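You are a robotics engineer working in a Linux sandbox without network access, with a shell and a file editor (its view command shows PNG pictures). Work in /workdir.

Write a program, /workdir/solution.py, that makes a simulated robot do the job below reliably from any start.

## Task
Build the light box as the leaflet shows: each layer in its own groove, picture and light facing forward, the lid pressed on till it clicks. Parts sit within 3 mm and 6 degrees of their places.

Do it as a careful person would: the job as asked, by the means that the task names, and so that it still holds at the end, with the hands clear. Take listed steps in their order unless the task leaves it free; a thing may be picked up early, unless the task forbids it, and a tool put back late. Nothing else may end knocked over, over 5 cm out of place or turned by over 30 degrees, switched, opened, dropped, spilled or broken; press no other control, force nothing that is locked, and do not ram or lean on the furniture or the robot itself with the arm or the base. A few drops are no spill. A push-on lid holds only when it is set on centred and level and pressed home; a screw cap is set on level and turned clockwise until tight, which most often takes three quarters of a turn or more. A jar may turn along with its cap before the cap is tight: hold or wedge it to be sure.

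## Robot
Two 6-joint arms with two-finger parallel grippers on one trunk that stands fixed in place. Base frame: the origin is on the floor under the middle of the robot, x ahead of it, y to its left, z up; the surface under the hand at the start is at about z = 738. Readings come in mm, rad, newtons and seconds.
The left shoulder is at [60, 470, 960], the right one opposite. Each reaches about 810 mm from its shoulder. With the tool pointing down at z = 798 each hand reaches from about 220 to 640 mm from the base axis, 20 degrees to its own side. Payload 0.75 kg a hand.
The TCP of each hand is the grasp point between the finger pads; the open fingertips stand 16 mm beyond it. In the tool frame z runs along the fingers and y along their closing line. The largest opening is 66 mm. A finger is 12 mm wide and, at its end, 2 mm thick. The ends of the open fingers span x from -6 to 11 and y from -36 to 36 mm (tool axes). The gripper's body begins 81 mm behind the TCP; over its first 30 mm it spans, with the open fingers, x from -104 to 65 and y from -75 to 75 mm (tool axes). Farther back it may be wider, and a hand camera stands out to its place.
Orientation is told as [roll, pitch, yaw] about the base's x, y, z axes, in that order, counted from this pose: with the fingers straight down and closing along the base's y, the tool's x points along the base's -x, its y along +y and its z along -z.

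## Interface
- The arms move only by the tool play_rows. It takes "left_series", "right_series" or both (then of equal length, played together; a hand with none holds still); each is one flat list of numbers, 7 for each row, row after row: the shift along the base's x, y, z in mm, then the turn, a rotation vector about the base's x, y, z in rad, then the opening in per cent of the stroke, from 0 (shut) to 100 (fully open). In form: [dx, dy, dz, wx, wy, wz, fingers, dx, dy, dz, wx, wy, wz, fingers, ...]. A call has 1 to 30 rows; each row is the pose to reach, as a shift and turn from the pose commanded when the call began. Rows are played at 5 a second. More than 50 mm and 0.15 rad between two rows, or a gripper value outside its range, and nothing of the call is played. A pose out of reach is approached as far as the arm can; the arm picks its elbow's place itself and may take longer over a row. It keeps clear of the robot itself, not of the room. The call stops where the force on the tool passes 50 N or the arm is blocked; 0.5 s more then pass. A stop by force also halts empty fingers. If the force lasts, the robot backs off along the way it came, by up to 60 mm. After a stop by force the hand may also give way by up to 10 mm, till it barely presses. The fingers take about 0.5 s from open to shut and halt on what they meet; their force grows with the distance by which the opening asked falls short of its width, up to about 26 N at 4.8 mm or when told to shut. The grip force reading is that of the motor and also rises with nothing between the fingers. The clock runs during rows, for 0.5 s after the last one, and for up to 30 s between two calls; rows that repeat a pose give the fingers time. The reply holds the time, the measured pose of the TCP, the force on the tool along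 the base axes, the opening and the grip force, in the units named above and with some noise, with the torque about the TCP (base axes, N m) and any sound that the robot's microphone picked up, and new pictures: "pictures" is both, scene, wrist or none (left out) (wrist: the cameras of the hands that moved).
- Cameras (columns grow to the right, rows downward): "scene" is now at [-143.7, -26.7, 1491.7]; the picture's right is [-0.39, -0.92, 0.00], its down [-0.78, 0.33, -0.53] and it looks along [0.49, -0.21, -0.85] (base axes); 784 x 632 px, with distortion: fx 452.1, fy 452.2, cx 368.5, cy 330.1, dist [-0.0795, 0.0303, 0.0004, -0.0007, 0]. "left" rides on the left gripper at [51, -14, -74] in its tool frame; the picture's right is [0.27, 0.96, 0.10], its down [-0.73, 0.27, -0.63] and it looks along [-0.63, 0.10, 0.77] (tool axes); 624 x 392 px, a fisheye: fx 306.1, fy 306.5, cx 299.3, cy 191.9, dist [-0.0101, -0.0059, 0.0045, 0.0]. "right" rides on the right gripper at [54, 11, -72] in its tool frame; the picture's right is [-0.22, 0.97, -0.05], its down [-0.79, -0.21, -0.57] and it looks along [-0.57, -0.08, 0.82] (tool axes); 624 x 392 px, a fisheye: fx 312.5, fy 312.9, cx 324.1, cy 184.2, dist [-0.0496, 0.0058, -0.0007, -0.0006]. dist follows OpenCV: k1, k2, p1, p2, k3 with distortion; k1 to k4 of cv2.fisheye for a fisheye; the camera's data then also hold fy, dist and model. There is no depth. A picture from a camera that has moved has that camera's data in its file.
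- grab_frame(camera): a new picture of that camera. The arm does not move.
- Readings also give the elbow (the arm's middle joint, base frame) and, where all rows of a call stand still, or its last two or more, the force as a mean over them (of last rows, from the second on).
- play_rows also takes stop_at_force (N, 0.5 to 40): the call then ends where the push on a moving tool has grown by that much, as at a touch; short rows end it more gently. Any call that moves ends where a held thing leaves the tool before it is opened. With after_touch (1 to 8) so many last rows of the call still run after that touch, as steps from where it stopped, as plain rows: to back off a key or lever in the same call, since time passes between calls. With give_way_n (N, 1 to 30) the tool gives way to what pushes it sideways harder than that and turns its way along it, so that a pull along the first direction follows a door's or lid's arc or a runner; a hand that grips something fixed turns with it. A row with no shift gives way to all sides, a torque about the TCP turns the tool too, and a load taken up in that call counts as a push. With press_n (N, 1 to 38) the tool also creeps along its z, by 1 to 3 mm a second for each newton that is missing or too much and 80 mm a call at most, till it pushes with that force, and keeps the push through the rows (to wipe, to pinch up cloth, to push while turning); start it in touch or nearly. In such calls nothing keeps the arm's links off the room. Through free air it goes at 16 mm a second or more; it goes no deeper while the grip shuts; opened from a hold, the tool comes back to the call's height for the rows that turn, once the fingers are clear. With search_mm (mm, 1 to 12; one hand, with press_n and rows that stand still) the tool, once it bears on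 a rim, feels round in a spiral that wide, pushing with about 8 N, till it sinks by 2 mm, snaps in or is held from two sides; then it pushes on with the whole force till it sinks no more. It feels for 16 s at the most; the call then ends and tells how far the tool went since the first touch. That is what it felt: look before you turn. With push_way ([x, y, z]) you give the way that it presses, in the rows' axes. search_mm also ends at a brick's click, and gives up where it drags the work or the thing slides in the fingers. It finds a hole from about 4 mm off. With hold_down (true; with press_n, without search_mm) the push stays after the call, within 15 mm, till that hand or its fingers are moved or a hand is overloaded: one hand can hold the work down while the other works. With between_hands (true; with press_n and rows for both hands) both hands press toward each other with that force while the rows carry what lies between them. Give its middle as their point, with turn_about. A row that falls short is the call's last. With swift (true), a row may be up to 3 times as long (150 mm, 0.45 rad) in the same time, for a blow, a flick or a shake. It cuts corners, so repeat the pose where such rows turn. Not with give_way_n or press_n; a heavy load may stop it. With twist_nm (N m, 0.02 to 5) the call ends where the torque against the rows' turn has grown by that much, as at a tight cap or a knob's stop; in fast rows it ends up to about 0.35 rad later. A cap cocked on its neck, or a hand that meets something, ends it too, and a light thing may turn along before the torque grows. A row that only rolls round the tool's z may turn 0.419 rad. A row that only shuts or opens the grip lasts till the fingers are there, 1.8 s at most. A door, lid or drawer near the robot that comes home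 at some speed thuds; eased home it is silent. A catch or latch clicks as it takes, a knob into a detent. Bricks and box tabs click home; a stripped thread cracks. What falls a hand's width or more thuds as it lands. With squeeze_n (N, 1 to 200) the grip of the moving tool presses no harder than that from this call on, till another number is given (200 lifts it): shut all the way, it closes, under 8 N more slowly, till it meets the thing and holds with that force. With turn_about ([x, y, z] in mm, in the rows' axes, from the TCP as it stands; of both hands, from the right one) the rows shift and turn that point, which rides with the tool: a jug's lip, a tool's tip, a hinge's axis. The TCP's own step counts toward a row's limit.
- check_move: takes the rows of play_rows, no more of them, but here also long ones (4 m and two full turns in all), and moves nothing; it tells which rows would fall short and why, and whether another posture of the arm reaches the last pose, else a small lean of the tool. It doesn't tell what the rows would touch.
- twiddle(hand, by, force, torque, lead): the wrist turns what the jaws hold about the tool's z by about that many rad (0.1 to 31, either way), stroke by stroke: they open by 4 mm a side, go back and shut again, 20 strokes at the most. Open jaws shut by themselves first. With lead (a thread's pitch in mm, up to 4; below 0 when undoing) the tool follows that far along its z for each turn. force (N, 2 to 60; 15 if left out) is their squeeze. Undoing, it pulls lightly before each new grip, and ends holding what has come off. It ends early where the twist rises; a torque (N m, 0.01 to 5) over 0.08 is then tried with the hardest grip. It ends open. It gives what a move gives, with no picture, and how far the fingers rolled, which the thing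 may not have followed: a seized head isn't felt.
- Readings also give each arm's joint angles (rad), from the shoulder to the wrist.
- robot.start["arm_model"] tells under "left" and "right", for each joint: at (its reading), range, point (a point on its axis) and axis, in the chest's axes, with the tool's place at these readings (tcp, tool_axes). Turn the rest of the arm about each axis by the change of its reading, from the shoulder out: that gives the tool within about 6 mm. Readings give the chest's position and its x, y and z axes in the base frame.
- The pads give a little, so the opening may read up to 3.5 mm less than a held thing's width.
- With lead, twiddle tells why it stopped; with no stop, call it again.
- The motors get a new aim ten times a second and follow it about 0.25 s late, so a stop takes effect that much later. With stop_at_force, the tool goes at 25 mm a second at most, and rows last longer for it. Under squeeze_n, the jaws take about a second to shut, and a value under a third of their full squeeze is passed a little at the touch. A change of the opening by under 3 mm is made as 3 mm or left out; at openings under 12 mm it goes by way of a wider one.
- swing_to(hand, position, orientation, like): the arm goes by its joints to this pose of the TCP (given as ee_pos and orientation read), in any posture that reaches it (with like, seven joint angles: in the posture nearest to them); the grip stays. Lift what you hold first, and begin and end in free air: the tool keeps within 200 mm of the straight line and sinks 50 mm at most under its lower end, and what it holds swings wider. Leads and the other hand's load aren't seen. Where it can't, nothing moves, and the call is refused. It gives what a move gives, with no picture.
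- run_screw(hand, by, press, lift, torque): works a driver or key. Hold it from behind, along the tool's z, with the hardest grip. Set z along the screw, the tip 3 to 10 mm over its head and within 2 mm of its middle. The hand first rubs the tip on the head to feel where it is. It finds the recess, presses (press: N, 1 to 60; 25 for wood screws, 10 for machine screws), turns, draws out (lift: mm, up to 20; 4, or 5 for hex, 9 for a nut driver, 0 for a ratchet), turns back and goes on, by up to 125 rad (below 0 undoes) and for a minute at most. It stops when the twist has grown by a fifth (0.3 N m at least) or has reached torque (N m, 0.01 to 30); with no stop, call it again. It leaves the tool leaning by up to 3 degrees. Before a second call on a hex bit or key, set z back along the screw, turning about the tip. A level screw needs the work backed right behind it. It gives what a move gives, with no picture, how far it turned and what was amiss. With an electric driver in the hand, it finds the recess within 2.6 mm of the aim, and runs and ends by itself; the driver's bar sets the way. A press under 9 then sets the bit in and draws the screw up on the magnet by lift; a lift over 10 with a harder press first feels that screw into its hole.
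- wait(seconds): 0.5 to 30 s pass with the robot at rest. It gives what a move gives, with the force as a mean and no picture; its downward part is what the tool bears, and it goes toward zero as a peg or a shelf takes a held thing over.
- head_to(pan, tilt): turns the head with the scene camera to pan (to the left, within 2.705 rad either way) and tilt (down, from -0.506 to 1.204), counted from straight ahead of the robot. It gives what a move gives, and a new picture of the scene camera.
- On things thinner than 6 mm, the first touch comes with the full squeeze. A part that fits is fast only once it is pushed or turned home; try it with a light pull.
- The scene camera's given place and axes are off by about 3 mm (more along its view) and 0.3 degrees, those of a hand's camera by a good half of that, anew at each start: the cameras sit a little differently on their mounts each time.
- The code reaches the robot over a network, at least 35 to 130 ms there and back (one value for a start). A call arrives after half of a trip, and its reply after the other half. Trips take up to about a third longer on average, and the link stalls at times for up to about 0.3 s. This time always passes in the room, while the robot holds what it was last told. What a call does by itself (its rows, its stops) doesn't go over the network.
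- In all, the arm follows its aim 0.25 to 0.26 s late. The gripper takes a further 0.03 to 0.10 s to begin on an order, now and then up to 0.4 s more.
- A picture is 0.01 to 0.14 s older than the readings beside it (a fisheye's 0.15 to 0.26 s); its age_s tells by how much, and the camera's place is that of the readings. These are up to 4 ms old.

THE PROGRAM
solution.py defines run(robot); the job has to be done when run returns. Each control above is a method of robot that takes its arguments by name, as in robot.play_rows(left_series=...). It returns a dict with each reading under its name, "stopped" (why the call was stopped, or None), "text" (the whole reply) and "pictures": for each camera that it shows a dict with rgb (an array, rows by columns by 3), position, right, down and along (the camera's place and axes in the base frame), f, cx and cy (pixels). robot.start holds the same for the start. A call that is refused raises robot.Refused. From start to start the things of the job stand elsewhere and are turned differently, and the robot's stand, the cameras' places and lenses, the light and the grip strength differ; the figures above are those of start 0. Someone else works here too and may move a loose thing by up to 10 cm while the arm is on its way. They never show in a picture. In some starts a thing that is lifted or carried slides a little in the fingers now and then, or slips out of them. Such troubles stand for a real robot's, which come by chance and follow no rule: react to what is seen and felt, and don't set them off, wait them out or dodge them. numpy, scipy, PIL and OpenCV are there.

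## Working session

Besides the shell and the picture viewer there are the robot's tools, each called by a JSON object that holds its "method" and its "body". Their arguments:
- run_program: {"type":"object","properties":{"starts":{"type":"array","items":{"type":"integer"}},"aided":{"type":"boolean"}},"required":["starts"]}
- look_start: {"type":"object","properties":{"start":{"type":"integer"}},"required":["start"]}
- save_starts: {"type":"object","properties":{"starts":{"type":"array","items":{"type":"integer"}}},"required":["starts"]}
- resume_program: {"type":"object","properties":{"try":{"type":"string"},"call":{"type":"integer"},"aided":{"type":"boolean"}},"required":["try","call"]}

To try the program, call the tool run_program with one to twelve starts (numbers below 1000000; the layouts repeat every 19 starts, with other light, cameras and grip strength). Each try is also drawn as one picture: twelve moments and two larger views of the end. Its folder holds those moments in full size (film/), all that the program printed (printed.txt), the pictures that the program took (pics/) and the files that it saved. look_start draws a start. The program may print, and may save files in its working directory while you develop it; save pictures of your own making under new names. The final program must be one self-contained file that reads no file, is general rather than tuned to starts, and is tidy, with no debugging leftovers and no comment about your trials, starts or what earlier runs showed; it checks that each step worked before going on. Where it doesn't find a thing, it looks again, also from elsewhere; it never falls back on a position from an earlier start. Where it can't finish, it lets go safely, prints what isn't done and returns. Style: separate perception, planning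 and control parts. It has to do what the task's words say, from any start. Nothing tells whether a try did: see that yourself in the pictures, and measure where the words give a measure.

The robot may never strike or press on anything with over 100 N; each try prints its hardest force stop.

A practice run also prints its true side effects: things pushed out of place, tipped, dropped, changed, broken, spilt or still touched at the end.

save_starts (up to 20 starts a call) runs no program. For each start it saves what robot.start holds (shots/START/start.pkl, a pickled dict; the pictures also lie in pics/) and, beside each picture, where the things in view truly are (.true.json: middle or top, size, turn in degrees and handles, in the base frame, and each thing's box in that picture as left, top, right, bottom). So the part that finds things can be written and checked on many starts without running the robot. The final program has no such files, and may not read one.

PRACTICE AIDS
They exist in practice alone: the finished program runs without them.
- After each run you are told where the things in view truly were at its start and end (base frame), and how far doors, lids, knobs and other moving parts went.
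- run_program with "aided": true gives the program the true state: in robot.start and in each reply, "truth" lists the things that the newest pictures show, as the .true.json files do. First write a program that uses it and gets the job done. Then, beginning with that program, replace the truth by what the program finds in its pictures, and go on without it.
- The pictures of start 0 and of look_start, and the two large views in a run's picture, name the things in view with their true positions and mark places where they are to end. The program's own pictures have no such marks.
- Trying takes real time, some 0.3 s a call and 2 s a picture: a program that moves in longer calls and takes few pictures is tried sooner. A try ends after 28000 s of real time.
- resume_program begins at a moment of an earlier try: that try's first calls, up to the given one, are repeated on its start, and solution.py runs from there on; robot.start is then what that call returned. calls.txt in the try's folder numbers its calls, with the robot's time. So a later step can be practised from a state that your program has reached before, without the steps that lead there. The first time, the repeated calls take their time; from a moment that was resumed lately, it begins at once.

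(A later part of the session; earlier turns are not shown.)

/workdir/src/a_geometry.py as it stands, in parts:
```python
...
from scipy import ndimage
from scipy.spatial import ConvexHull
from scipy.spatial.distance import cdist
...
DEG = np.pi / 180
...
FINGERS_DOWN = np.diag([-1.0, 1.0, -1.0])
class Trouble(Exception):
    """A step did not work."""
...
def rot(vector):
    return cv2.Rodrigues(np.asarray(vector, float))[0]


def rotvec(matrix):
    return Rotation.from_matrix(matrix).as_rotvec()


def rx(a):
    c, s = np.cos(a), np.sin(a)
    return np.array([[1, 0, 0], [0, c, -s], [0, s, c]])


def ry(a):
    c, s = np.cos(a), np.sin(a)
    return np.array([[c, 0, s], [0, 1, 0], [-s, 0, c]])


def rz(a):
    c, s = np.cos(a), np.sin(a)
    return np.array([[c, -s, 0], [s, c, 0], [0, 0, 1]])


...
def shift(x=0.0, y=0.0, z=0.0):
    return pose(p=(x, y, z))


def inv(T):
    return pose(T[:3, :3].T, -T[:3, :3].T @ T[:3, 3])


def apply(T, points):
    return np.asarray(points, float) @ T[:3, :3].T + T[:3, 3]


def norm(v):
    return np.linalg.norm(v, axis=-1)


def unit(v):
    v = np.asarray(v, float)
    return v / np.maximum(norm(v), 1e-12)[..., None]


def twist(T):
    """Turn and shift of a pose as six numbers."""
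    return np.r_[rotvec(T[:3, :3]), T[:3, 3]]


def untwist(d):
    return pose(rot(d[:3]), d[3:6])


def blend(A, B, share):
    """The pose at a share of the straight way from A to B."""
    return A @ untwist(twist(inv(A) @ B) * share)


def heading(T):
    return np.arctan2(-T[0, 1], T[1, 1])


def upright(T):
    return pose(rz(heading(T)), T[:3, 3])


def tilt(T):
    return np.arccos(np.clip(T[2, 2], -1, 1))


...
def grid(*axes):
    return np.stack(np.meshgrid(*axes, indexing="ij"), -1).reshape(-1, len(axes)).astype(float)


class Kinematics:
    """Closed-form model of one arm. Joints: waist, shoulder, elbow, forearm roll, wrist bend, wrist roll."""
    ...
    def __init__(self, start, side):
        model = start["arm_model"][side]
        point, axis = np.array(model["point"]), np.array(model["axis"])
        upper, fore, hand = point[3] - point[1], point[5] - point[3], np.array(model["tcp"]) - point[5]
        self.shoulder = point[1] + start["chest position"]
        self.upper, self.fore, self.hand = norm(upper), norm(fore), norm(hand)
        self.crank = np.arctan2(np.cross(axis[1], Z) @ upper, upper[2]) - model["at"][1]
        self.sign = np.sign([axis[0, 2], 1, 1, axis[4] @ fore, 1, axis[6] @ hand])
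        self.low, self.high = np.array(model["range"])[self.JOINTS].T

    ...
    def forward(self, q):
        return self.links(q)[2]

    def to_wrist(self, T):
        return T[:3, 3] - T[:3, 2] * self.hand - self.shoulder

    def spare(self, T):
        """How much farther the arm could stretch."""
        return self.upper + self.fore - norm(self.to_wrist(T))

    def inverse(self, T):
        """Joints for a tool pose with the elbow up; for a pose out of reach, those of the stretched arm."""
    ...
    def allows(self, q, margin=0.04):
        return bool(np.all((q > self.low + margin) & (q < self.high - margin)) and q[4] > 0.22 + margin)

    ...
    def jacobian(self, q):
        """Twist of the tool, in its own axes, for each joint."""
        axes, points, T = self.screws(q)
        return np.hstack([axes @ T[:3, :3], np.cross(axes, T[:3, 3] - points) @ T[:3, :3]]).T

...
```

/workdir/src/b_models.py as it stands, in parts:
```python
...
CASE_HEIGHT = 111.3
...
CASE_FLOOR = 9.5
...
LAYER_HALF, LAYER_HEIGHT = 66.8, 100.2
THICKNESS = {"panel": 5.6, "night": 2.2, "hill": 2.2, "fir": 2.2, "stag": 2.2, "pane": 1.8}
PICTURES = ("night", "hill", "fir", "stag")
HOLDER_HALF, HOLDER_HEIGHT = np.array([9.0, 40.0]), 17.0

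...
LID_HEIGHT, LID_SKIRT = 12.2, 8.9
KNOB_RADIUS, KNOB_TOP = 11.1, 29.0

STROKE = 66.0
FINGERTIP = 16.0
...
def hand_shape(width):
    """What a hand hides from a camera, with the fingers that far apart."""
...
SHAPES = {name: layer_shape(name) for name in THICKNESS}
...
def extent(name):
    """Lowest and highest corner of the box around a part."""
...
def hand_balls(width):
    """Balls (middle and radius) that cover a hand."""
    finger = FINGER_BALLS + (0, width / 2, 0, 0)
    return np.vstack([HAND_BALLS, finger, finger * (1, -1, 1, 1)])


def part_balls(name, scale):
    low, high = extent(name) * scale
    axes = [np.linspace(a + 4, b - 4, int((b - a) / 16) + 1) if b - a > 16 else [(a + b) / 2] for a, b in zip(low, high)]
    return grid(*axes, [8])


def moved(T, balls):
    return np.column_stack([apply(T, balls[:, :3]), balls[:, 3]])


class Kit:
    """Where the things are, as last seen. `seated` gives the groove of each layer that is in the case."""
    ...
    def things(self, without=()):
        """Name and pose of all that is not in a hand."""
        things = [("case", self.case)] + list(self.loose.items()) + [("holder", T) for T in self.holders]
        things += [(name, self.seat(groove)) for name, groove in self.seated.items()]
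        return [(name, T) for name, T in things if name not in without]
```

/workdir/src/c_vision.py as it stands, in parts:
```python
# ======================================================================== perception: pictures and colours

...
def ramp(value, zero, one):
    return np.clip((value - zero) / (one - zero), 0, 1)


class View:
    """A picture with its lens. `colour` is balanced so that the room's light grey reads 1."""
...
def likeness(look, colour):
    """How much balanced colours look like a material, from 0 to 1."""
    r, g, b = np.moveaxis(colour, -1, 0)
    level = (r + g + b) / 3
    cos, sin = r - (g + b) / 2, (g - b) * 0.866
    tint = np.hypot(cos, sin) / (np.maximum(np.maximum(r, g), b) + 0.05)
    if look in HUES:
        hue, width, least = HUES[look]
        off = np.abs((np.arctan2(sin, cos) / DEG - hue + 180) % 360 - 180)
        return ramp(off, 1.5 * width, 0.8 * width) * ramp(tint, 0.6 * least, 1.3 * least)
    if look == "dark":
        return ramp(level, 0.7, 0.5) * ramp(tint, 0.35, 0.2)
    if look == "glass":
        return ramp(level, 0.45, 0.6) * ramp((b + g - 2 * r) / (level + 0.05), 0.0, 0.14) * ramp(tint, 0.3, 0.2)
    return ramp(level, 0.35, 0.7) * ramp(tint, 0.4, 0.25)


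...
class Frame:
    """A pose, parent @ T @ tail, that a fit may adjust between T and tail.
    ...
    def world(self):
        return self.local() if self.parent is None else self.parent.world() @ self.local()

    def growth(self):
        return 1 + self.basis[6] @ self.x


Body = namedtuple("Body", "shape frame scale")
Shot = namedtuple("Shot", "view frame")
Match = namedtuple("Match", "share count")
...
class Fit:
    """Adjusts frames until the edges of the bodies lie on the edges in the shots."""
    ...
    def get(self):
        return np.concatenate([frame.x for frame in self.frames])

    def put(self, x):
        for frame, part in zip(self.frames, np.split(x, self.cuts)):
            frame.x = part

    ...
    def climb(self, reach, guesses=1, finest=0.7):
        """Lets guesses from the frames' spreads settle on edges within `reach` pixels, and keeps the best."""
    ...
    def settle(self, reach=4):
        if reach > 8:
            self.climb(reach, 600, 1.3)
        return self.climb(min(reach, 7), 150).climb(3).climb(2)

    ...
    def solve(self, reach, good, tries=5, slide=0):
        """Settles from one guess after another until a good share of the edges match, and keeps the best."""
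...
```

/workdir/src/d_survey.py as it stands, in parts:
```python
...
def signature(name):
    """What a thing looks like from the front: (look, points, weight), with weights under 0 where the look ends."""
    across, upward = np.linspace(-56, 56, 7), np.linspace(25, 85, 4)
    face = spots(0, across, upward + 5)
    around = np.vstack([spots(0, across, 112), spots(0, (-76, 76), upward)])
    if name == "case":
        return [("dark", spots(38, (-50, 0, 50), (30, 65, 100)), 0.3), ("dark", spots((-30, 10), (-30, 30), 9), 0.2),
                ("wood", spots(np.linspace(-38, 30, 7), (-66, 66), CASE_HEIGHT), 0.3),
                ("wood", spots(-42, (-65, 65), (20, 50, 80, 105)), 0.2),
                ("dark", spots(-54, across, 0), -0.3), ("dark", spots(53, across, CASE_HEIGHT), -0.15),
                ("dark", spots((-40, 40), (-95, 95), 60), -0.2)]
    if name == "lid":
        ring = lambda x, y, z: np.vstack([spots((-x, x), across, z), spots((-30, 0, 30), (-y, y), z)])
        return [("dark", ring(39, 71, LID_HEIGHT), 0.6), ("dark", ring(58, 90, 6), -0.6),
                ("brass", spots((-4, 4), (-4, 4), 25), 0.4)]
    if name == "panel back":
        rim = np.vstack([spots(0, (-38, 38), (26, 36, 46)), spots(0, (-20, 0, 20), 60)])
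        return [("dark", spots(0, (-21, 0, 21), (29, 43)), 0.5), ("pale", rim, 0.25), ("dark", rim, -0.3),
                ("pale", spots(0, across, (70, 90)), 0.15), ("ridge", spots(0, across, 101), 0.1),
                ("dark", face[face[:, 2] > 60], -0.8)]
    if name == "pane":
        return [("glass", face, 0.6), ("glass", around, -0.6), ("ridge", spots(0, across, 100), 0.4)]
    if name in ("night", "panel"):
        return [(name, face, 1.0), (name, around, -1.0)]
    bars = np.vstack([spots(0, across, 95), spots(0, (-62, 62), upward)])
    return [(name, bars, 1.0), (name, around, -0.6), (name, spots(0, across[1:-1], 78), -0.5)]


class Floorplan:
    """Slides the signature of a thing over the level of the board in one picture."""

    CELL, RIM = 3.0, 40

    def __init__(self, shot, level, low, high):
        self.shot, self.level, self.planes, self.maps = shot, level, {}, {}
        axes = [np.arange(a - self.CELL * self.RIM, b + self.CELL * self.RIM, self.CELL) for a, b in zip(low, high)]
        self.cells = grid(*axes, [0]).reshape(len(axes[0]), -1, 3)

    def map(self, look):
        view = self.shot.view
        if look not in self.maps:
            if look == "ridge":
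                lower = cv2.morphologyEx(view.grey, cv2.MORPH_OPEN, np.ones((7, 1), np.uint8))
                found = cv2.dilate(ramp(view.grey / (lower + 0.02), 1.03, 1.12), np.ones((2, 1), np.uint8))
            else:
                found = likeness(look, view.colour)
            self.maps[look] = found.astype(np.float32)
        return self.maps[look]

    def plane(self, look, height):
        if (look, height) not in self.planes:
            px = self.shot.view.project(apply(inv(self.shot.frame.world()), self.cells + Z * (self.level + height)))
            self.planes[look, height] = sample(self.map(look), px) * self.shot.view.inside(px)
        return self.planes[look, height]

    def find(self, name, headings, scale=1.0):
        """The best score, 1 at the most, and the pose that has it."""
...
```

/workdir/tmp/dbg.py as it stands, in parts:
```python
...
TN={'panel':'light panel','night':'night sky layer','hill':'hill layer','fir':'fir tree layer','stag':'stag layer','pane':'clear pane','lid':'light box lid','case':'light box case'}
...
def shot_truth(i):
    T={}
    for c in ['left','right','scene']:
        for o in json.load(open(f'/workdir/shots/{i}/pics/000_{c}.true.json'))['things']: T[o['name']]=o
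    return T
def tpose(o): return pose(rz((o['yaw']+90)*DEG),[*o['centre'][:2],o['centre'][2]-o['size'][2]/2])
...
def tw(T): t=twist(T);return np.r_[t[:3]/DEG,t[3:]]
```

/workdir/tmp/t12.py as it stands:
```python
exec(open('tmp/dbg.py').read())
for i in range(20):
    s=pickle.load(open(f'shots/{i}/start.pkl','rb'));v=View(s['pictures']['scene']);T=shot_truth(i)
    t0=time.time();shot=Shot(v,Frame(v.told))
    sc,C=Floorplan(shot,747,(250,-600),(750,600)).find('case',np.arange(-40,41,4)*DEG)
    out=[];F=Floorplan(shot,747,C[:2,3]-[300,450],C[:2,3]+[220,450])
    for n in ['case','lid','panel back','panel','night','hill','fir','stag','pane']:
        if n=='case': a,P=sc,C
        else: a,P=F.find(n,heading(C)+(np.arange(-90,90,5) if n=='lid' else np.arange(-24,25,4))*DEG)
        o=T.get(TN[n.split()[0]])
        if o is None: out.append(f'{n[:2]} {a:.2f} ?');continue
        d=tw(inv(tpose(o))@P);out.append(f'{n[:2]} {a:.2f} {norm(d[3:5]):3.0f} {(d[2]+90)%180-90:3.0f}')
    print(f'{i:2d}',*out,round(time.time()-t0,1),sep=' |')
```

View /workdir/tmp/a.png

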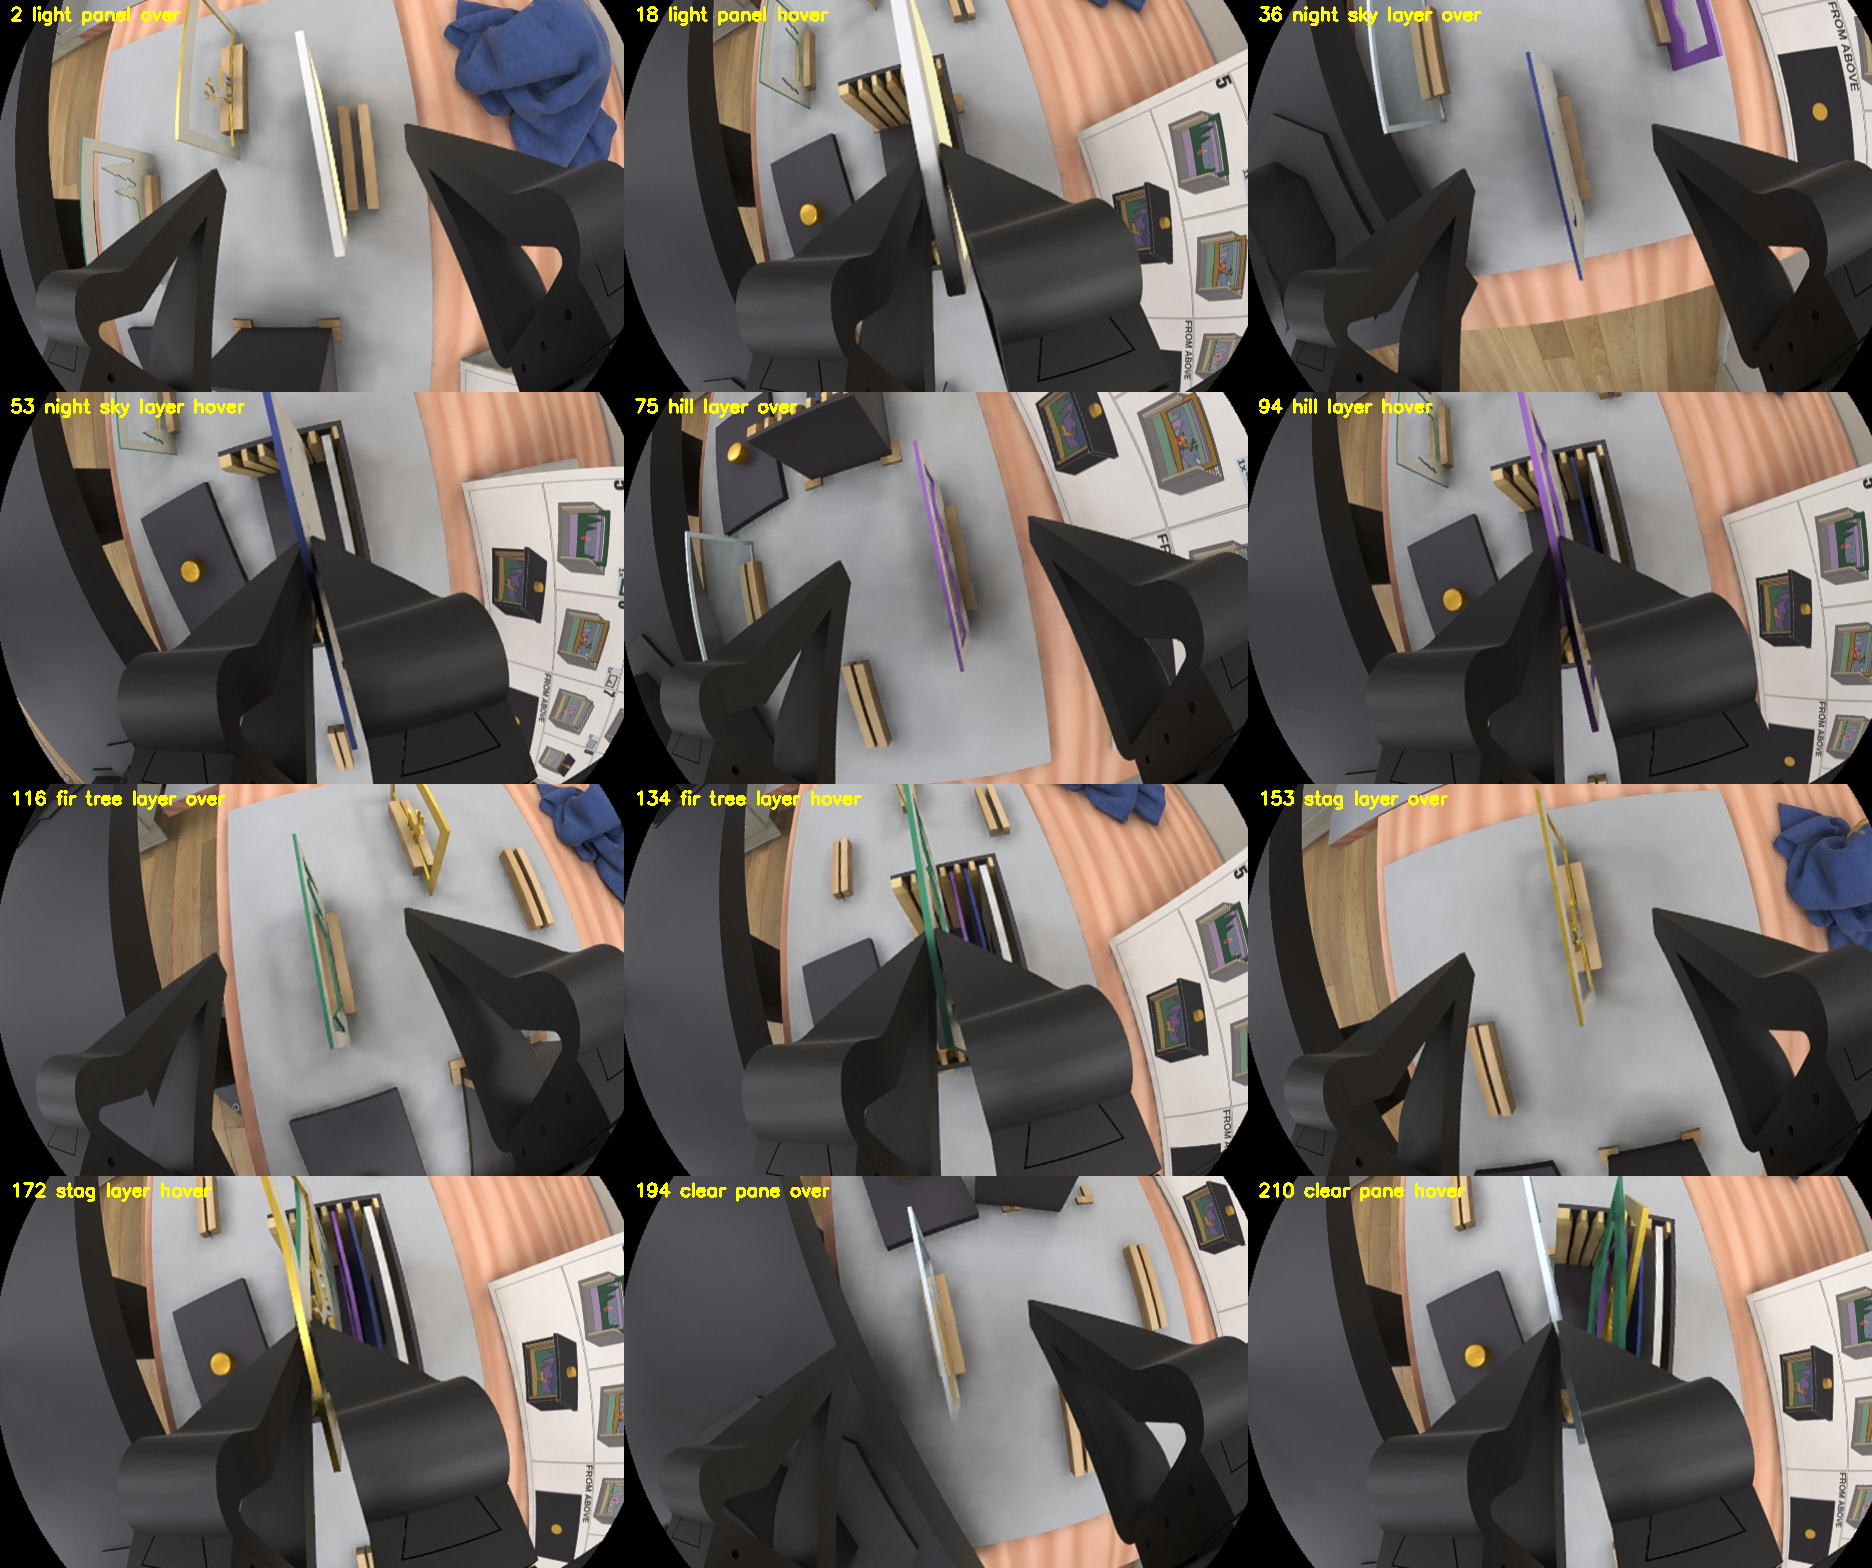

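```bash
cd /workdir && cat > src/e_measure.py <<'EOF'
# ======================================================================== perception: measuring with the cameras

class ReadingError:
    """Where a hand truly is, as a twist from its reading: a Gaussian process over the joint angles."""

    OFFSET = np.array([12, 12, 12, 20, 20, 20]) * 1e-3
    FLEX = np.array([0, 10, 10, 15, 15, 0]) * 1e-3
    BASE = np.array([0.006] * 3 + [4.0] * 3)
    TOOL = np.array([0.03] * 3 + [3.0] * 3)
    LOCAL = np.array([0.006] * 3 + [1.5] * 3)
    NOISE = np.array([0.002] * 3 + [0.5] * 3)

    def __init__(self, kin):
        self.kin, self.samples = kin, []

    def causes(self, q):
        J, T = self.kin.jacobian(q), self.kin.forward(q)
        back, lever = T[:3, :3].T, T[:3, 3] - self.kin.shoulder
        base = np.block([[back, np.zeros((3, 3))], [back @ np.cross(np.eye(3), lever).T, back]])
        return np.hstack([J * self.OFFSET, J * self.FLEX * self.kin.load(q), base * self.BASE, np.diag(self.TOOL)])

    def nearness(self, a, b):
        return np.kron(np.exp(-0.5 * cdist(a, b, "sqeuclidean") / 0.6 ** 2), np.diag(self.LOCAL ** 2))

    def learn(self, q, error, covariance):
        self.samples.append((q, self.causes(q), error, covariance + np.diag(self.NOISE ** 2)))
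        self.joints, causes, errors, noises = zip(*self.samples)
        self.known = np.vstack(causes)
        self.precision = np.linalg.inv(self.known @ self.known.T + self.nearness(self.joints, self.joints)
                                       + block_diag(*noises))
        self.weights = self.precision @ np.concatenate(errors)

    def links(self, q):
        return self.causes(q) @ self.known.T + self.nearness([q], self.joints)

    def mean(self, q):
        return untwist(self.links(q) @ self.weights) if self.samples else np.eye(4)

    def spread(self, q):
        covariance = self.causes(q) @ self.causes(q).T + np.diag(self.LOCAL ** 2 + self.NOISE ** 2)
        if self.samples:
            covariance -= self.links(q) @ self.precision @ self.links(q).T
        return np.linalg.cholesky(covariance)


Glance = namedtuple("Glance", "arm shot hand")


class Eyes:
    """Keeps the kit's places, the hands' true poses and the grips up to date. The case is the landmark."""

    def __init__(self, robot, arms, kit):
        self.robot, self.arms, self.kit = robot, arms, kit
        self.overview = None

    def body(self, name, frame):
        return Body(SHAPES[name], frame, self.kit.scale)

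    def screens(self, without, glances=()):
        """All that can hide something, apart from the things named."""
        screens = [self.body(name, Frame(T)) for name, T in self.kit.things(without)]
        for arm in self.arms:
            hand = next((glance.hand for glance in glances if glance.arm is arm), None) or Frame(arm.pose())
            screens.append(Body(hand_shape(arm.width), hand, 1.0))
            if arm.held and arm.held not in without:
                screens.append(self.body(arm.held, Frame(arm.grip, parent=hand)))
        return screens

    def look_around(self, spot):
        """Turns the head to a spot and takes a picture."""
        way = spot - self.robot.start["pictures"]["scene"]["position"] * np.array([1, 0, 1])
        down = np.arctan2(-way[2], np.hypot(way[0], way[1]))
        self.robot.head_to(pan=float(np.arctan2(way[1], way[0])), tilt=float(min(down, 1.2)))
        self.robot.wait(seconds=0.5)
        view = View(self.robot.grab_frame(camera="scene")["pictures"]["scene"])
        self.overview = Shot(view, Frame(view.told, [0.3 * DEG] * 3 + [2.5, 2.5, 4]))

    def find_case(self):
        """Looks for the case anywhere in the overview; the first time it also gives the kit's scale."""
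        kit, first = self.kit, self.kit.case is None
        level = BOARD_LEVEL if first else kit.case[2, 3]
        plan = Floorplan(self.overview, level, (220, -650), (800, 650))
        score, place = plan.find("case", np.arange(-48, 49, 4) * DEG, kit.scale)
        if not first and (kit.seated or score < 0.6):
            place = kit.case
        elif score < 0.6:
            return False
        frame = Frame(place, [0, 0, 3 * DEG, 8, 8, 7 * first, 0.03 * first])
        fit = Fit([self.overview], [self.body("case", frame)], [frame], [] if first else self.screens(["case"]))
        if fit.solve(4, 0.7, slide=0 if first else 48).share < 0.45:
            return False
        kit.case, kit.scale = frame.world(), kit.scale * frame.growth()
        return True

    def find_part(self, name):
        """Looks for a part round the case in the overview."""
        kit = self.kit
        plan = Floorplan(self.overview, kit.case[2, 3], kit.case[:2, 3] - (330, 480), kit.case[:2, 3] + (250, 480))
        turns = heading(kit.case) + (np.arange(-90, 90, 5) if name == "lid" else np.arange(-40, 41, 4)) * DEG
        score, place = plan.find(name, turns, kit.scale)
        if name == "panel":
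            back_score, back = plan.find("panel back", turns, kit.scale)
            if back_score > min(score, LEAST_SCORE[name]):
                score, place = back_score, back @ pose(rz(np.pi))
        if score < LEAST_SCORE.get(name, 0.55):
            return False
        frame = Frame(place, [0, 0 if name == "lid" else 2 * DEG, 4 * DEG, 4, 3, 0])
        Fit([self.overview], [self.body(name, frame)], [frame], [self.body("holder", Frame(place))]).settle(3)
        kit.loose[name] = frame.world()
        return True

    def glance(self, arm):
        arm.rest()
        view = View(self.robot.grab_frame(camera=arm.side)["pictures"][arm.side])
        hand = Frame(arm.pose(), 1.5 * arm.error.spread(arm.q))
        return Glance(arm, Shot(view, Frame(arm.mount, parent=hand)), hand)

    def register(self, glance, glances):
        """Finds where a hand is from how it sees the case."""
        hand, prior = glance.hand, glance.hand.basis
        loose = Frame(self.kit.case, [0.2 * DEG, 0.2 * DEG, 0.7 * DEG, 2.5, 2.5, 0.5])
        fit = Fit([glance.shot], [self.body("case", loose)], [hand, loose], self.screens(["case"], glances))
        if fit.match().count < 45:
            return False
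        sure = norm(prior[:3].ravel()) < 1.5 * DEG
        match = fit.solve(9, 0.8, 2) if sure else Match(0, 0)
        if match.share < 0.7:
            fit.put(0 * fit.get())
            match = fit.solve(10, 0.8, slide=24 if sure else 48)
        if match.share < 0.6 or match.count < 40:
            fit.put(0 * fit.get())
            return False
        hand.T, hand.x = self.kit.case @ inv(loose.world()) @ hand.world(), 0 * hand.x
        return True

    def learn(self, glance, glances):
        """Adds a registered glance to what is known of its arm's reading error."""
        free = Frame(glance.hand.world(), [3 * DEG] * 3 + [10] * 3)
        shot = Shot(glance.shot.view, Frame(glance.arm.mount, parent=free))
        Fit([shot], [self.body("case", Frame(self.kit.case))], [free], self.screens(["case"], glances)).climb(2)
        glance.arm.error.learn(glance.arm.q, twist(inv(glance.arm.read) @ free.world()), 0.5 * free.covariance)

    def calibrate(self):
        """Sets the kit's scale and height by the overview and both hands' views of the case."""
        kit = self.kit
        glances = [self.glance(arm) for arm in self.arms]
        seen = [glance for glance in glances if self.register(glance, glances)]
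        for glance in seen:
            hand = glance.hand
            hand.T, hand.x = glance.arm.pose(), np.linalg.solve(hand.basis[:6], twist(inv(glance.arm.pose()) @ hand.T))
        frame = Frame(kit.case, [0, 0, 2 * DEG, 8, 8, 7, 0.02])
        Fit([self.overview] + [glance.shot for glance in seen], [self.body("case", frame)],
            [frame, self.overview.frame] + [glance.hand for glance in seen],
            self.screens(["case"], glances)).climb(2).climb(2)
        kit.case, kit.scale = frame.world(), kit.scale * frame.growth()
        for glance in seen:
            self.learn(glance, glances)
        return len(seen) == len(glances)

    def anchor(self, arms):
        """Takes a picture with each of these hands and ties it to the case where that is in view."""
        glances = [self.glance(arm) for arm in arms]
        seen = [glance for glance in glances if self.register(glance, glances)]
        for glance in seen:
            self.learn(glance, glances)
        return glances, seen

    def sight(self, arm, name, place, spread, earlier=()):
        """Measures a part from a hand that is about to take it. Gives its pose, or None, and the glance."""
        (glance,), _ = self.anchor([arm])
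        middle = shift(z=0.75 * extent(name)[1, 2] * self.kit.scale)
        frame = Frame(place @ middle, spread, tail=inv(middle))
        part, screens = self.body(name, frame), self.screens([name], [glance])
        match = Fit([glance.shot], [part], [frame, glance.hand], screens).solve(24, 0.7)
        if match.share < 0.4 or match.count < 25:
            return None, glance
        if earlier:
            glances = [glance, *earlier]
            Fit([g.shot for g in glances], [part], [frame] + [g.hand for g in glances], screens).climb(8).climb(3)
            Fit([glance.shot], [part], [glance.hand], screens).climb(3)
        return arm.pose() @ inv(glance.hand.world()) @ frame.world(), glance

    def gauge(self, holder, watcher):
        """Measures the held part against the case, with the cameras of both hands, and corrects the grip."""
        glances, seen = self.anchor([watcher, holder])
        if not seen:
            raise Trouble("the case is not where it was")
        name, hand = holder.held, glances[1].hand
        turn = [3 * DEG] * 3 if name == "lid" else [1.2 * DEG, 5 * DEG, 1.2 * DEG]
        frame = Frame(np.eye(4), turn + [4, 2, 4], hand, holder.grip)
        part, screens = self.body(name, frame), self.screens([name], glances)
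        shots = [glance.shot for glance in glances]
        if Fit(shots[:1], [part], [frame], screens).solve(16, 0.7, 8).share < 0.4:
            return None
        Fit(shots, [part], [frame], screens).settle(9)
        Fit(shots, [part, self.body("case", Frame(self.kit.case))], [frame] + [glance.hand for glance in glances],
            self.screens([name, "case"], glances)).climb(3).climb(2)
        holder.grip = inv(holder.pose()) @ frame.world()
        return frame.world()

    def inspect(self, name, seat):
        """How a part that was let go lies against its seat, or None where it isn't seen there."""
        glances, seen = self.anchor(self.arms)
        frame = Frame(seat, [1.5 * DEG, 0.5 * DEG, 0.5 * DEG, 1, 1, 4])
        if not seen:
            return None
        fit = Fit([glance.shot for glance in seen], [self.body(name, frame)], [frame], self.screens([name], glances))
        return inv(seat) @ frame.world() if fit.solve(7, 0.6).share > 0.35 else None


EOF
cat > src/f_planning.py <<'EOF'
# ======================================================================== planning

Grasp = namedtuple("Grasp", "pose way cost")
Step = namedtuple("Step", "arm grasp slant place")
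HOVER, RELEASE = 22.0, 11.0


def gap(a, b):
    return (cdist(a[:, :3], b[:, :3]) - a[:, 3:] - b[:, 3]).min()


def leaning(lean, camera):
    """Tool axes with the fingers closing along x and the hand leaning toward y; `camera` (1 or -1) picks its side."""
    along = -np.array([0, np.sin(lean), np.cos(lean)])
    return np.column_stack([np.cross(camera * X, along), camera * X, along])


def layer_grasps(scale):
    """Ways to pinch the border of a layer; `way` leads from the part to the hand."""
    half, top = LAYER_HALF * scale, LAYER_HEIGHT * scale
    options = [((0, y, top), Z, 0, 0.3 + abs(y) / 100) for y in (-45, -22, 0, 22, 45)]
    for s in (-1, 1):
        options += [((0, s * y, top), Z, s * lean, ((lean - 28) / 40) ** 2 + (y / 70) ** 2)
                    for y in (0, 25, 48) for lean in (10, 20, 30, 40, 48, 56)]
        options += [((0, s * half, z), s * Y, s * lean, 0.8) for z in (0.5 * top, top - 18) for lean in (55, 72, 90)]
        options += [((0, s * 30, 0), -Z, s * lean, 0.4) for lean in (135, 160)]
    grasps = []
    for (spot, way, lean, cost), camera in itertools.product(options, (1, -1)):
        R = leaning(lean * DEG, camera)
        depth = FINGERTIP * -(way @ R[:, 2]) - 12.5
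        grasps.append(Grasp(pose(R, spot + way * depth), way, cost + max(0.0, -way @ R[:, 0])))
    return grasps


def lid_grasps(scale):
    grasps = []
    for turn, lean, camera in grid(np.arange(0, 360, 15), (0, 15, 28, 37), (1, -1)):
        R = rz(turn * DEG) @ leaning(lean * DEG, camera)
        height = LID_HEIGHT * scale + 3.5 + FINGERTIP * np.cos(lean * DEG) + 4 * np.sin(lean * DEG)
        spot = Z * height - R[:, 2] * (1, 1, 0) * 9
        grasps.append(Grasp(pose(R, spot), Z, ((lean - 10) / 40) ** 2 + max(0.0, -R[2, 0])))
    return grasps


def grasping(place, grasp, slant=0.0, back=0.0):
    """The tool pose for a grasp, drawn back along its way and slanted about the part's upright axis."""
    return place @ pose(rz(slant) @ grasp.pose[:3, :3], grasp.pose[:3, 3] + back * grasp.way)


class Room:
    """Boxes that the arms keep clear of."""

    FAR = 3000.0

    def __init__(self, kit, arms, without=()):
        far = self.FAR
        boxes = [(T, *(extent(name) * kit.scale)) for name, T in kit.things(without)]
        boxes += [(kit.case, (x, -far, -far), (far, far, z)) for x, z in ((-far, 0), (140, 60), (168, 150), (190, 285))]
        boxes.append((np.eye(4), (-far, -far, -far), (140, far, 860)))
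        boxes += [(pose(rz(turn), arm.kin.shoulder), (-98, -60, -far), (98, 60, -60))
                  for arm in arms for turn in (0, 60 * DEG, 120 * DEG)]
        self.back = np.array([inv(box[0]) for box in boxes])
        self.low, self.high = (np.array([box[k] for box in boxes], float)[:, None] for k in (1, 2))

    def clearance(self, balls):
        points = balls[:, :3] @ self.back[:, :3, :3].transpose(0, 2, 1) + self.back[:, None, :3, 3]
        return (norm(points - np.clip(points, self.low, self.high)) - balls[:, 3]).min()


class Planner:
    """Chooses grasps, handovers, viewpoints and ways through free air."""

    def __init__(self, arms, kit):
        self.arms, self.kit = arms, kit

    def other(self, arm):
        return self.arms[arm is self.arms[0]]

    def balls(self, arm, q, width=None, loaded=True):
        """Balls that cover an arm, its hand and what it holds."""
        elbow, wrist, T = arm.kin.links(q)
        shares = np.linspace(0, 1, 7)[:, None]
        limbs = np.vstack([elbow + (wrist - elbow) * shares, elbow + (arm.kin.shoulder - elbow) * shares[1:4]])
        balls = [np.column_stack([limbs, np.full(len(limbs), 42.0)]),
                 moved(T, hand_balls(arm.width if width is None else width))]
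        if loaded and arm.held:
            balls.append(moved(T @ arm.grip, part_balls(arm.held, self.kit.scale)))
        return np.vstack(balls)

    def strain(self, arm, poses, room, margin, width):
        """The cost of taking up these poses: infinite where one is out of reach or too near to something."""
        cost = 0.0
        for T in poses:
            q = arm.joints_for(T)
            if q is None or room.clearance(moved(T, hand_balls(width))) < margin:
                return np.inf
            limit = min((q - arm.kin.low).min(), (arm.kin.high - q).min(), q[4] - 0.22)
            cost = max(cost, 0.8 * ramp(arm.kin.spare(arm.kin.forward(q)), 35, 0) + 0.8 * ramp(limit, 0.25, 0))
        return cost

    def pick_cost(self, arm, grasp, place, room, slants):
        for slant in slants:
            poses = [grasping(place, grasp, slant, back) for back in (0, 35)]
            cost = self.strain(arm, poses + [shift(z=30) @ poses[0]], room, 7, 30)
            if cost < np.inf:
                return cost + abs(slant) * 9, slant
        return np.inf, 0.0

    def place_cost(self, arm, grasp, groove, room):
        if grasp.way[2] < 1:
            return np.inf
        top = (CASE_HEIGHT - CASE_FLOOR) * self.kit.scale + HOVER
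        poses = [grasping(self.kit.seat(groove, height), grasp) for height in (top, RELEASE)]
        return 1.5 * self.strain(arm, poses, room, 0, 8) + grasp.cost

    def meeting(self, giver, given, taker, taken, room):
        """Where to hold a layer so that the other hand can take it, or None."""
        if min(gap(moved(given.pose, hand_balls(30)), moved(grasping(np.eye(4), taken, back=back), hand_balls(30)))
               for back in (0, 50)) < 22:
            return None
        if gap(moved(grasping(np.eye(4), given, back=50), hand_balls(30)), moved(taken.pose, hand_balls(30))) < 22:
            return None
        left, right = (given, taken) if giver.side == "left" else (taken, given)
        wrists = [apply(grasp.pose, (0, 0, -200)) for grasp in (left, right)]
        across, middle = unit(wrists[0] - wrists[1]), (left.pose[:3, 3] + right.pose[:3, 3]) / 2
        up = np.cross(X, across)
        up *= np.sign(up @ (wrists[0] - middle) + 1e-6)
        R = np.array([np.cross(across, up), across, up])
        for x, height, turn in ((330, 290, 0), (330, 290, 20), (330, 290, -20), (400, 330, 0), (260, 330, 0)):
            place = pose(rx(turn * DEG) @ R, (x, 0, self.kit.case[2, 3] + height)) @ pose(p=-middle)
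            if all(self.strain(arm, [grasping(place, grasp, back=back) for back in (0, 50)], room, 25, STROKE) < 0.5
                   for arm, grasp in ((giver, given), (taker, taken))):
                return place
        return None

    def layer_steps(self, name, groove, holder=None):
        """The cheapest chain of grasps that brings a layer to its groove: a pick, then handovers."""
        kit, grasps = self.kit, layer_grasps(self.kit.scale)
        room = Room(kit, self.arms, [name, *kit.seated])
        order, queue, closed = itertools.count(), [], set()
        slants = [0.0] + [s * a * DEG for a in (4, 8, 12, 17, 22, 28, 34) for s in (1, -1)]
        if holder:
            grasp = Grasp(inv(holder.grip), holder.way, 0.0)
            queue.append((0.0, next(order), [Step(holder, grasp, 0.0, holder.pose() @ holder.grip)], False))
        else:
            for arm, grasp in itertools.product(self.arms, [grasp for grasp in grasps if grasp.way[2] >= 0]):
                cost, slant = self.pick_cost(arm, grasp, kit.loose[name], room, slants)
                heapq.heappush(queue, (cost + grasp.cost, next(order), [Step(arm, grasp, slant, kit.loose[name])], False))
        while queue and queue[0][0] < np.inf:
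            cost, _, steps, complete = heapq.heappop(queue)
            if complete:
                return steps
            arm, grasp, _, place = steps[-1]
            if (arm, id(grasp)) in closed:
                continue
            if place is None:
                place = self.meeting(steps[-2].arm, steps[-2].grasp, arm, grasp, room)
                if place is None:
                    continue
                steps = steps[:-1] + [Step(arm, grasp, 0.0, place)]
            closed.add((arm, id(grasp)))
            if not holder or len(steps) > 1:
                heapq.heappush(queue, (cost + self.place_cost(arm, grasp, groove, room), next(order), steps, True))
            for taken in grasps:
                step = Step(self.other(arm), taken, 0.0, None)
                heapq.heappush(queue, (cost + 2.5 + taken.cost, next(order), steps + [step], False))
        raise Trouble("no hand can bring it to the case")

    def lid_step(self):
        """The grasp for the lid, and its seat, which it fits either way round."""
        kit = self.kit
        room, best = Room(kit, self.arms, ["lid"]), (np.inf, None, None)
        for arm, grasp in itertools.product(self.arms, lid_grasps(kit.scale)):
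            pick = self.pick_cost(arm, grasp, kit.loose["lid"], room, [0.0])[0] + grasp.cost
            for turn in (0, np.pi) if pick < best[0] else ():
                seat = kit.seat(None) @ pose(rz(turn))
                cost = pick + 1.5 * self.strain(arm, [grasping(seat, grasp, back=b) for b in (-10, 40)], room, 5, 30)
                cost += 0.3 * norm(twist(inv(seat) @ kit.loose["lid"])[:3])
                if cost < best[0]:
                    best = cost, Step(arm, grasp, 0.0, kit.loose["lid"]), seat
        if best[1] is None:
            raise Trouble("no hand can bring it to the case")
        return best[1:]

    def viewpoint(self, arm, options, target, others):
        """The first of the (tool axes, distance, angle over the fingertips) from which a hand can see a target."""
        room, eye = Room(self.kit, self.arms), arm.mount[:3, 3]
        for R, distance, over in options:
            T = pose(R, target - R @ (eye + ry(over) @ unit(-eye) * distance))
            if self.strain(arm, [T], room, 28, STROKE) < 0.6:
                q = arm.joints_for(T)
                if all(gap(self.balls(arm, q, STROKE), balls) > 45 for balls in others):
                    return q
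        return None

    def watchpost(self, arm, others, round_by=40):
        """Joints with which a hand sees the case and what is held over it."""
        side, case = np.sign(arm.kin.shoulder[1]), self.kit.case
        axes = rot(np.cross(unit(-arm.mount[:3, 3]), Z) * 1.06)
        choices = grid(np.arange(10, 81, 10), (26, 35, 45), (330, 370, 420), (-50, -25, 0, 25, 50))
        choices = choices[np.argsort(norm((choices - (round_by, 35, 330, 0)) / (15, 10, 50, 30)))]
        options = ((case[:3, :3] @ rz(-side * about * DEG) @ ry(down * DEG) @ rx(roll * DEG)
                    @ np.column_stack([Z, -Y, X]) @ axes, distance, 0.0) for about, down, distance, roll in choices)
        q = self.viewpoint(arm, options, apply(case, (0, 0, 72)), others)
        if q is None:
            raise Trouble("there is no place to watch the case from")
        return q

    def lookout(self, step, name, others):
        """Joints with which a hand sees the face of a layer that it is to take, or None."""
        arm, place = step.arm, step.place
        R = grasping(place, step.grasp, step.slant)[:3, :3]
        normal = place[:3, 0] * np.sign(place[:3, 0] @ (place[:3, 3] - arm.kin.shoulder))
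        axis = unit(np.cross(R @ -arm.mount[:3, 3], normal))
        choices = grid((25, 38, 52), np.arange(-80, 81, 20), (230, 280))
        choices = choices[np.argsort(norm((choices - (38, 0, 230)) / (15, 25, 60)))]
        options = ((rot(normal * pitch * DEG) @ rot(axis * swing * DEG) @ R, distance, 12 * DEG)
                   for swing, pitch, distance in choices)
        return self.viewpoint(arm, options, apply(place, extent(name).mean(0)), others)

    def route(self, arm, goal):
        """Waypoints in joint space that lead clear of everything to a goal, or None."""
        room, other = Room(self.kit, self.arms), self.other(arm)
        beside = self.balls(other, other.q)

        def clearance(q):
            balls = self.balls(arm, q)
            return min(room.clearance(balls), gap(balls, beside) - 12)

        ends = [(arm.kin.forward(q)[:3, 3], clearance(q) - 3) for q in (arm.q, goal)]

        def clear(a, b):
            for q in np.linspace(a, b, 3 + int(np.abs((b - a) * (3, 3, 2, 1, 1, 0.7)).max() / 0.09))[1:]:
                spot = arm.kin.forward(q)[:3, 3]
                if clearance(q) < min([28] + [least + 0.15 * norm(spot - end) for end, least in ends]):
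                    return False
            return True

        if gap(self.balls(arm, goal), beside) < 15:
            return None
        if clear(arm.q, goal):
            return [goal]
        random = np.random.default_rng(0)
        raised = [[q] + [arm.kin.inverse(shift(*offset) @ arm.kin.forward(q)) for offset in
                         [(0, 0, 50), (-40, 0, 110)] + list(random.normal((-30, 0, 70), 70, (14, 3)))]
                  for q in (arm.q, goal)]
        outward = [q for q in raised[0] + [arm.home] if arm.kin.allows(q, 0) and clear(arm.q, q)]
        inward = [q for q in raised[1] + [arm.home] if arm.kin.allows(q, 0) and clear(q, goal)]
        pairs = sorted(itertools.product(outward, inward),
                       key=lambda pair: norm(np.diff([arm.q, *pair, goal], axis=0)).sum())
        return next(([a, b, goal] for a, b in pairs if clear(a, b)), None)


EOF
cat > src/g_control.py <<'EOF'
# ======================================================================== control

class Arm:
    """Moves one arm. Its joints sag and stick, so the commands lead the wanted angles by amounts that are learned."""

    SAG = np.array([0, 17, 9.5, 11, 1, 0]) * 1e-3
    STICK = np.array([3.1, 18, 6.2, 2, 3.7, 1.9]) * 1e-3
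    LEAST_MOVE = np.array([1, 1.5, 1.5, 2, 2, 2]) * 1e-3

    def __init__(self, robot, side):
        self.robot, self.side = robot, side
        self.kin = Kinematics(robot.start, side)
        self.error = ReadingError(self.kin)
        self.note(robot.start)
        self.mount = inv(self.read) @ View(robot.start["pictures"][side]).told
        self.home = self.kin.inverse(pose(FINGERS_DOWN, self.kin.shoulder * (1, 1.25, 1) + (220, 0, 90)))
        self.aim = self.q - np.array([0, 8, 9, 0, 0, 0]) * 1e-3
        self.lag = np.column_stack([np.zeros(6), self.SAG, self.STICK])
        self.lag_doubt = np.array([np.diag([3e-3, 1e-3 + 0.2 * sag, 0.3 * stick]) ** 2 for _, sag, stick in self.lag])
        self.opening, self.still = 100.0, True
        self.held = self.grip = self.way = None

    def note(self, reply):
        R = Rotation.from_euler("xyz", reply[self.side + "_orientation"]).as_matrix()
        self.read = pose(R @ FINGERS_DOWN, reply[self.side + "_ee_pos"])
        self.q = self.kin.inverse(self.read)
        self.width = reply[self.side + "_grip_width"]
        self.force = np.array(reply[self.side + "_wrist_force"])
        self.text = reply["text"]

    def rest(self):
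        if not self.still:
            self.note(self.robot.wait(seconds=0.5))
            self.still = True

    def pose(self):
        return self.read @ self.error.mean(self.q)

    def reading_for(self, T):
        return T @ inv(self.error.mean(self.kin.inverse(T)))

    def joints_for(self, T):
        """Joints that truly bring the tool to a pose, or None."""
        if self.kin.spare(T) < -20:
            return None
        T = self.reading_for(T)
        q = self.kin.inverse(T)
        return q if self.kin.spare(T) > 9 and self.kin.allows(q) else None

    def learn_lag(self, direction):
        """Kalman update of each joint's offset, sag and stiction from where it came to rest."""
        load = self.kin.load(self.q)
        for j in np.flatnonzero(direction):
            h, doubt = np.array([1, load[j], -direction[j]]), self.lag_doubt[j]
            doubt[0, 0] += 0.5e-3 ** 2
            gain = doubt @ h / (h @ doubt @ h + 3e-3 ** 2)
            self.lag[j] += gain * np.clip(self.q[j] - self.aim[j] - h @ self.lag[j], -0.015, 0.015)
            doubt -= np.outer(gain, h @ doubt)

    def play(self, path, opening=None, free=True, **options):
        """Follows joint rows; `free` says that nothing is touched. Tells whether the end was reached."""
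        self.opening = self.opening if opening is None else float(opening)
        for first in range(0, len(path), 30):
            origin, q, direction, rows = self.kin.forward(self.aim), self.q, np.zeros(6), []
            for want in path[first:first + 30]:
                moving = np.abs(want - q) > self.LEAST_MOVE
                direction, q = np.where(moving, np.sign(want - q), direction), np.where(moving, want, q)
                lag = self.lag[:, 0] + self.lag[:, 1] * self.kin.load(want) - self.lag[:, 2] * direction
                self.aim = np.where(direction != 0, want - lag, self.aim)
                T = self.kin.forward(self.aim)
                rows += [*(T[:3, 3] - origin[:3, 3]), *rotvec(T[:3, :3] @ origin[:3, :3].T), self.opening]
            reply = self.robot.play_rows(**{self.side + "_series": [float(value) for value in rows]}, **options)
            self.note(reply)
            self.still = False
            if reply["stopped"] or "out of reach" in self.text:
                self.aim = self.q.copy()
                self.lag[:, 0] = 0
                return False
        if free:
            self.rest()
            self.learn_lag(direction)
        return True

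    def swing(self, waypoints, opening=None):
        """Moves through waypoints by the joints, starting and ending gently."""
        points = np.array([self.q, *waypoints])
        fine = np.vstack([np.linspace(a, b, 20, endpoint=False) for a, b in zip(points, points[1:])] + [points[-1:]])
        poses = [self.kin.forward(q) for q in fine]
        steps = np.array([twist(inv(a) @ b) for a, b in zip(poses, poses[1:])])
        effort = np.max([norm(steps[:, :3]) / 0.105, norm(steps[:, 3:]) / 30,
                         np.abs(np.diff(fine, axis=0)).max(1) / 0.16], 0)
        along = np.r_[0, np.cumsum(effort + 1e-9)]
        pace = np.r_[0.25, 0.6, np.ones(max(0, int(along[-1] - 0.7))), 0.6, 0.25]
        marks = np.cumsum(pace) / pace.sum() * along[-1]
        return self.play(np.column_stack([np.interp(marks, along, joint) for joint in fine.T]), opening)

    def slide(self, T, opening=None, stride=12.0, **options):
        """Moves the tool straight to a pose, or as near to it as the arm stretches."""
        goal = self.reading_for(T)
        way = twist(inv(self.read) @ goal)
        count = int(np.clip(np.ceil(max(norm(way[3:]) / stride, norm(way[:3]) / 0.07)), 2, 30))
        path = []
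        for share in np.arange(1, count + 1) / count:
            step = blend(self.read, goal, share)
            step[:3, 3] -= unit(self.kin.to_wrist(step)) * max(0.0, 4 - self.kin.spare(step))
            path.append(np.clip(self.kin.inverse(step), self.kin.low + 0.02, self.kin.high - 0.02))
        if np.abs(np.diff([self.q, *path], axis=0)).max() > 1.0:
            raise Trouble("the wrist is at its end")
        return self.play(path, opening, **options)

    def fingers(self, opening):
        self.play([self.q] * 3, opening, free=False)

    def carry(self, place, **options):
        """Moves the held part straight to a place."""
        return self.slide(place @ inv(self.grip), **options)


EOF
cat > src/h_job.py <<'EOF'
# ======================================================================== the job

class Job:
    def __init__(self, robot):
        self.robot, self.kit = robot, Kit()
        self.arms = [Arm(robot, "left"), Arm(robot, "right")]
        self.eyes, self.plan = Eyes(robot, self.arms, self.kit), Planner(self.arms, self.kit)
        self.order = ["panel", *PICTURES, "pane"]

    # ---- moving about

    def travel(self, arm, goal, opening=None):
        """Brings an arm to a goal through free air; the other one makes way if it has to."""
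        if goal is None:
            raise Trouble("a place is out of reach")
        route, other = self.plan.route(arm, goal), self.plan.other(arm)
        if route is None and not other.held and goal is not arm.home:
            self.travel(other, other.home)
            route = self.plan.route(arm, goal)
        if route is None:
            raise Trouble("there is no free way for the %s arm" % arm.side)
        if not arm.swing(route, opening) and norm(arm.q - goal) > 0.1:
            self.check_hold(arm)
            raise Trouble("the %s arm was stopped on its way" % arm.side)

    def make_room(self, arm, poses):
        other = self.plan.other(arm)
        beside = self.plan.balls(other, other.q)
        if any(gap(self.plan.balls(arm, arm.kin.inverse(T), STROKE), beside) < 70 for T in poses):
            self.travel(other, other.home)

    def watch(self, watcher, holder, poses, round_by=40):
        others = [self.plan.balls(holder, holder.kin.inverse(T)) for T in poses]
        self.travel(watcher, self.plan.watchpost(watcher, others, round_by), 100)

    def check_hold(self, arm):
        if arm.held and arm.width < 0.4:
            arm.held = None
            raise Trouble("it has slipped out of the fingers")

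    # ---- finding things

    def search(self, find, what):
        """Tries the overview, then new ones with the head turned elsewhere."""
        middle = np.array([470.0, -80.0, BOARD_LEVEL]) if self.kit.case is None else self.kit.case[:3, 3]
        for aside in (None, 0, 250, -250):
            if aside is not None:
                self.eyes.look_around(middle + Y * aside)
            if self.eyes.overview and find():
                return
        raise Trouble("the %s is not to be seen" % what)

    def survey(self):
        kit, eyes = self.kit, self.eyes
        for arm in self.arms:
            arm.swing([arm.home])
        self.search(eyes.find_case, "case")
        for name in self.order + ["lid"]:
            eyes.find_part(name)
        for round_by in (45, 30, 60):
            for arm in self.arms:
                self.watch(arm, self.plan.other(arm), [self.plan.other(arm).read], round_by)
            if eyes.calibrate():
                break
        for name in self.order + ["lid"]:
            eyes.find_part(name)
        kit.holders = [upright(kit.loose[name]) for name in self.order if name in kit.loose]

    def find_again(self, name):
        for arm in self.arms:
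            self.travel(arm, arm.home, 100)
        self.eyes.overview = None
        self.search(self.eyes.find_case, "case")
        for other in self.kit.loose:
            self.eyes.find_part(other)
        self.search(lambda: self.eyes.find_part(name), name)

    # ---- taking a part

    def take(self, step, name, giver=None):
        """Looks at a part from aslant and from close by, and shuts the fingers on it."""
        arm, grasp, slant, place = step
        other = self.plan.other(arm)
        spread = np.array([4 * DEG, 1.5 * DEG, 1.5 * DEG, 4, 5, 5] if giver else [0.5 * DEG, 2 * DEG, 3 * DEG, 5, 4, 2])
        earlier = []
        lookout = None if name == "lid" else self.plan.lookout(step, name, [self.plan.balls(other, other.q)])
        if lookout is not None:
            self.travel(arm, lookout, 100)
            place, glance = self.eyes.sight(arm, name, place, spread)
            earlier = [glance]
        if place is not None:
            self.note_place(name, place, giver)
            goals = (arm.joints_for(grasping(place, grasp, slant, back)) for back in (65, 50, 35))
            self.travel(arm, next((q for q in goals if q is not None), None), 100)
            place, _ = self.eyes.sight(arm, name, place, spread, earlier)
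        if place is None:
            raise Trouble("it is not where it was")
        self.note_place(name, place, giver)
        opening = 70 if name == "lid" else 42 + 40 * abs(slant)
        arm.slide(grasping(place, grasp, slant, 24), opening)
        if not arm.slide(grasping(place, grasp, slant), stride=5, stop_at_force=9):
            arm.slide(grasping(place, grasp, slant, 40))
            raise Trouble("the fingers met something")
        arm.fingers(0)
        thickness = (2 * KNOB_RADIUS if name == "lid" else THICKNESS[name]) * self.kit.scale
        if not max(0.4, thickness - 4) < arm.width < thickness + 3 + 25 * abs(slant):
            arm.fingers(opening)
            arm.slide(grasping(place, grasp, slant, 40))
            raise Trouble("the fingers missed it")
        arm.held, arm.way = name, grasp.way
        arm.grip = inv(grasp.pose)

    def note_place(self, name, place, giver):
        if giver:
            giver.grip = inv(giver.pose()) @ place
        else:
            self.kit.loose[name] = place

    def pick(self, step, name):
        arm = step.arm
        at = grasping(step.place, step.grasp, step.slant)
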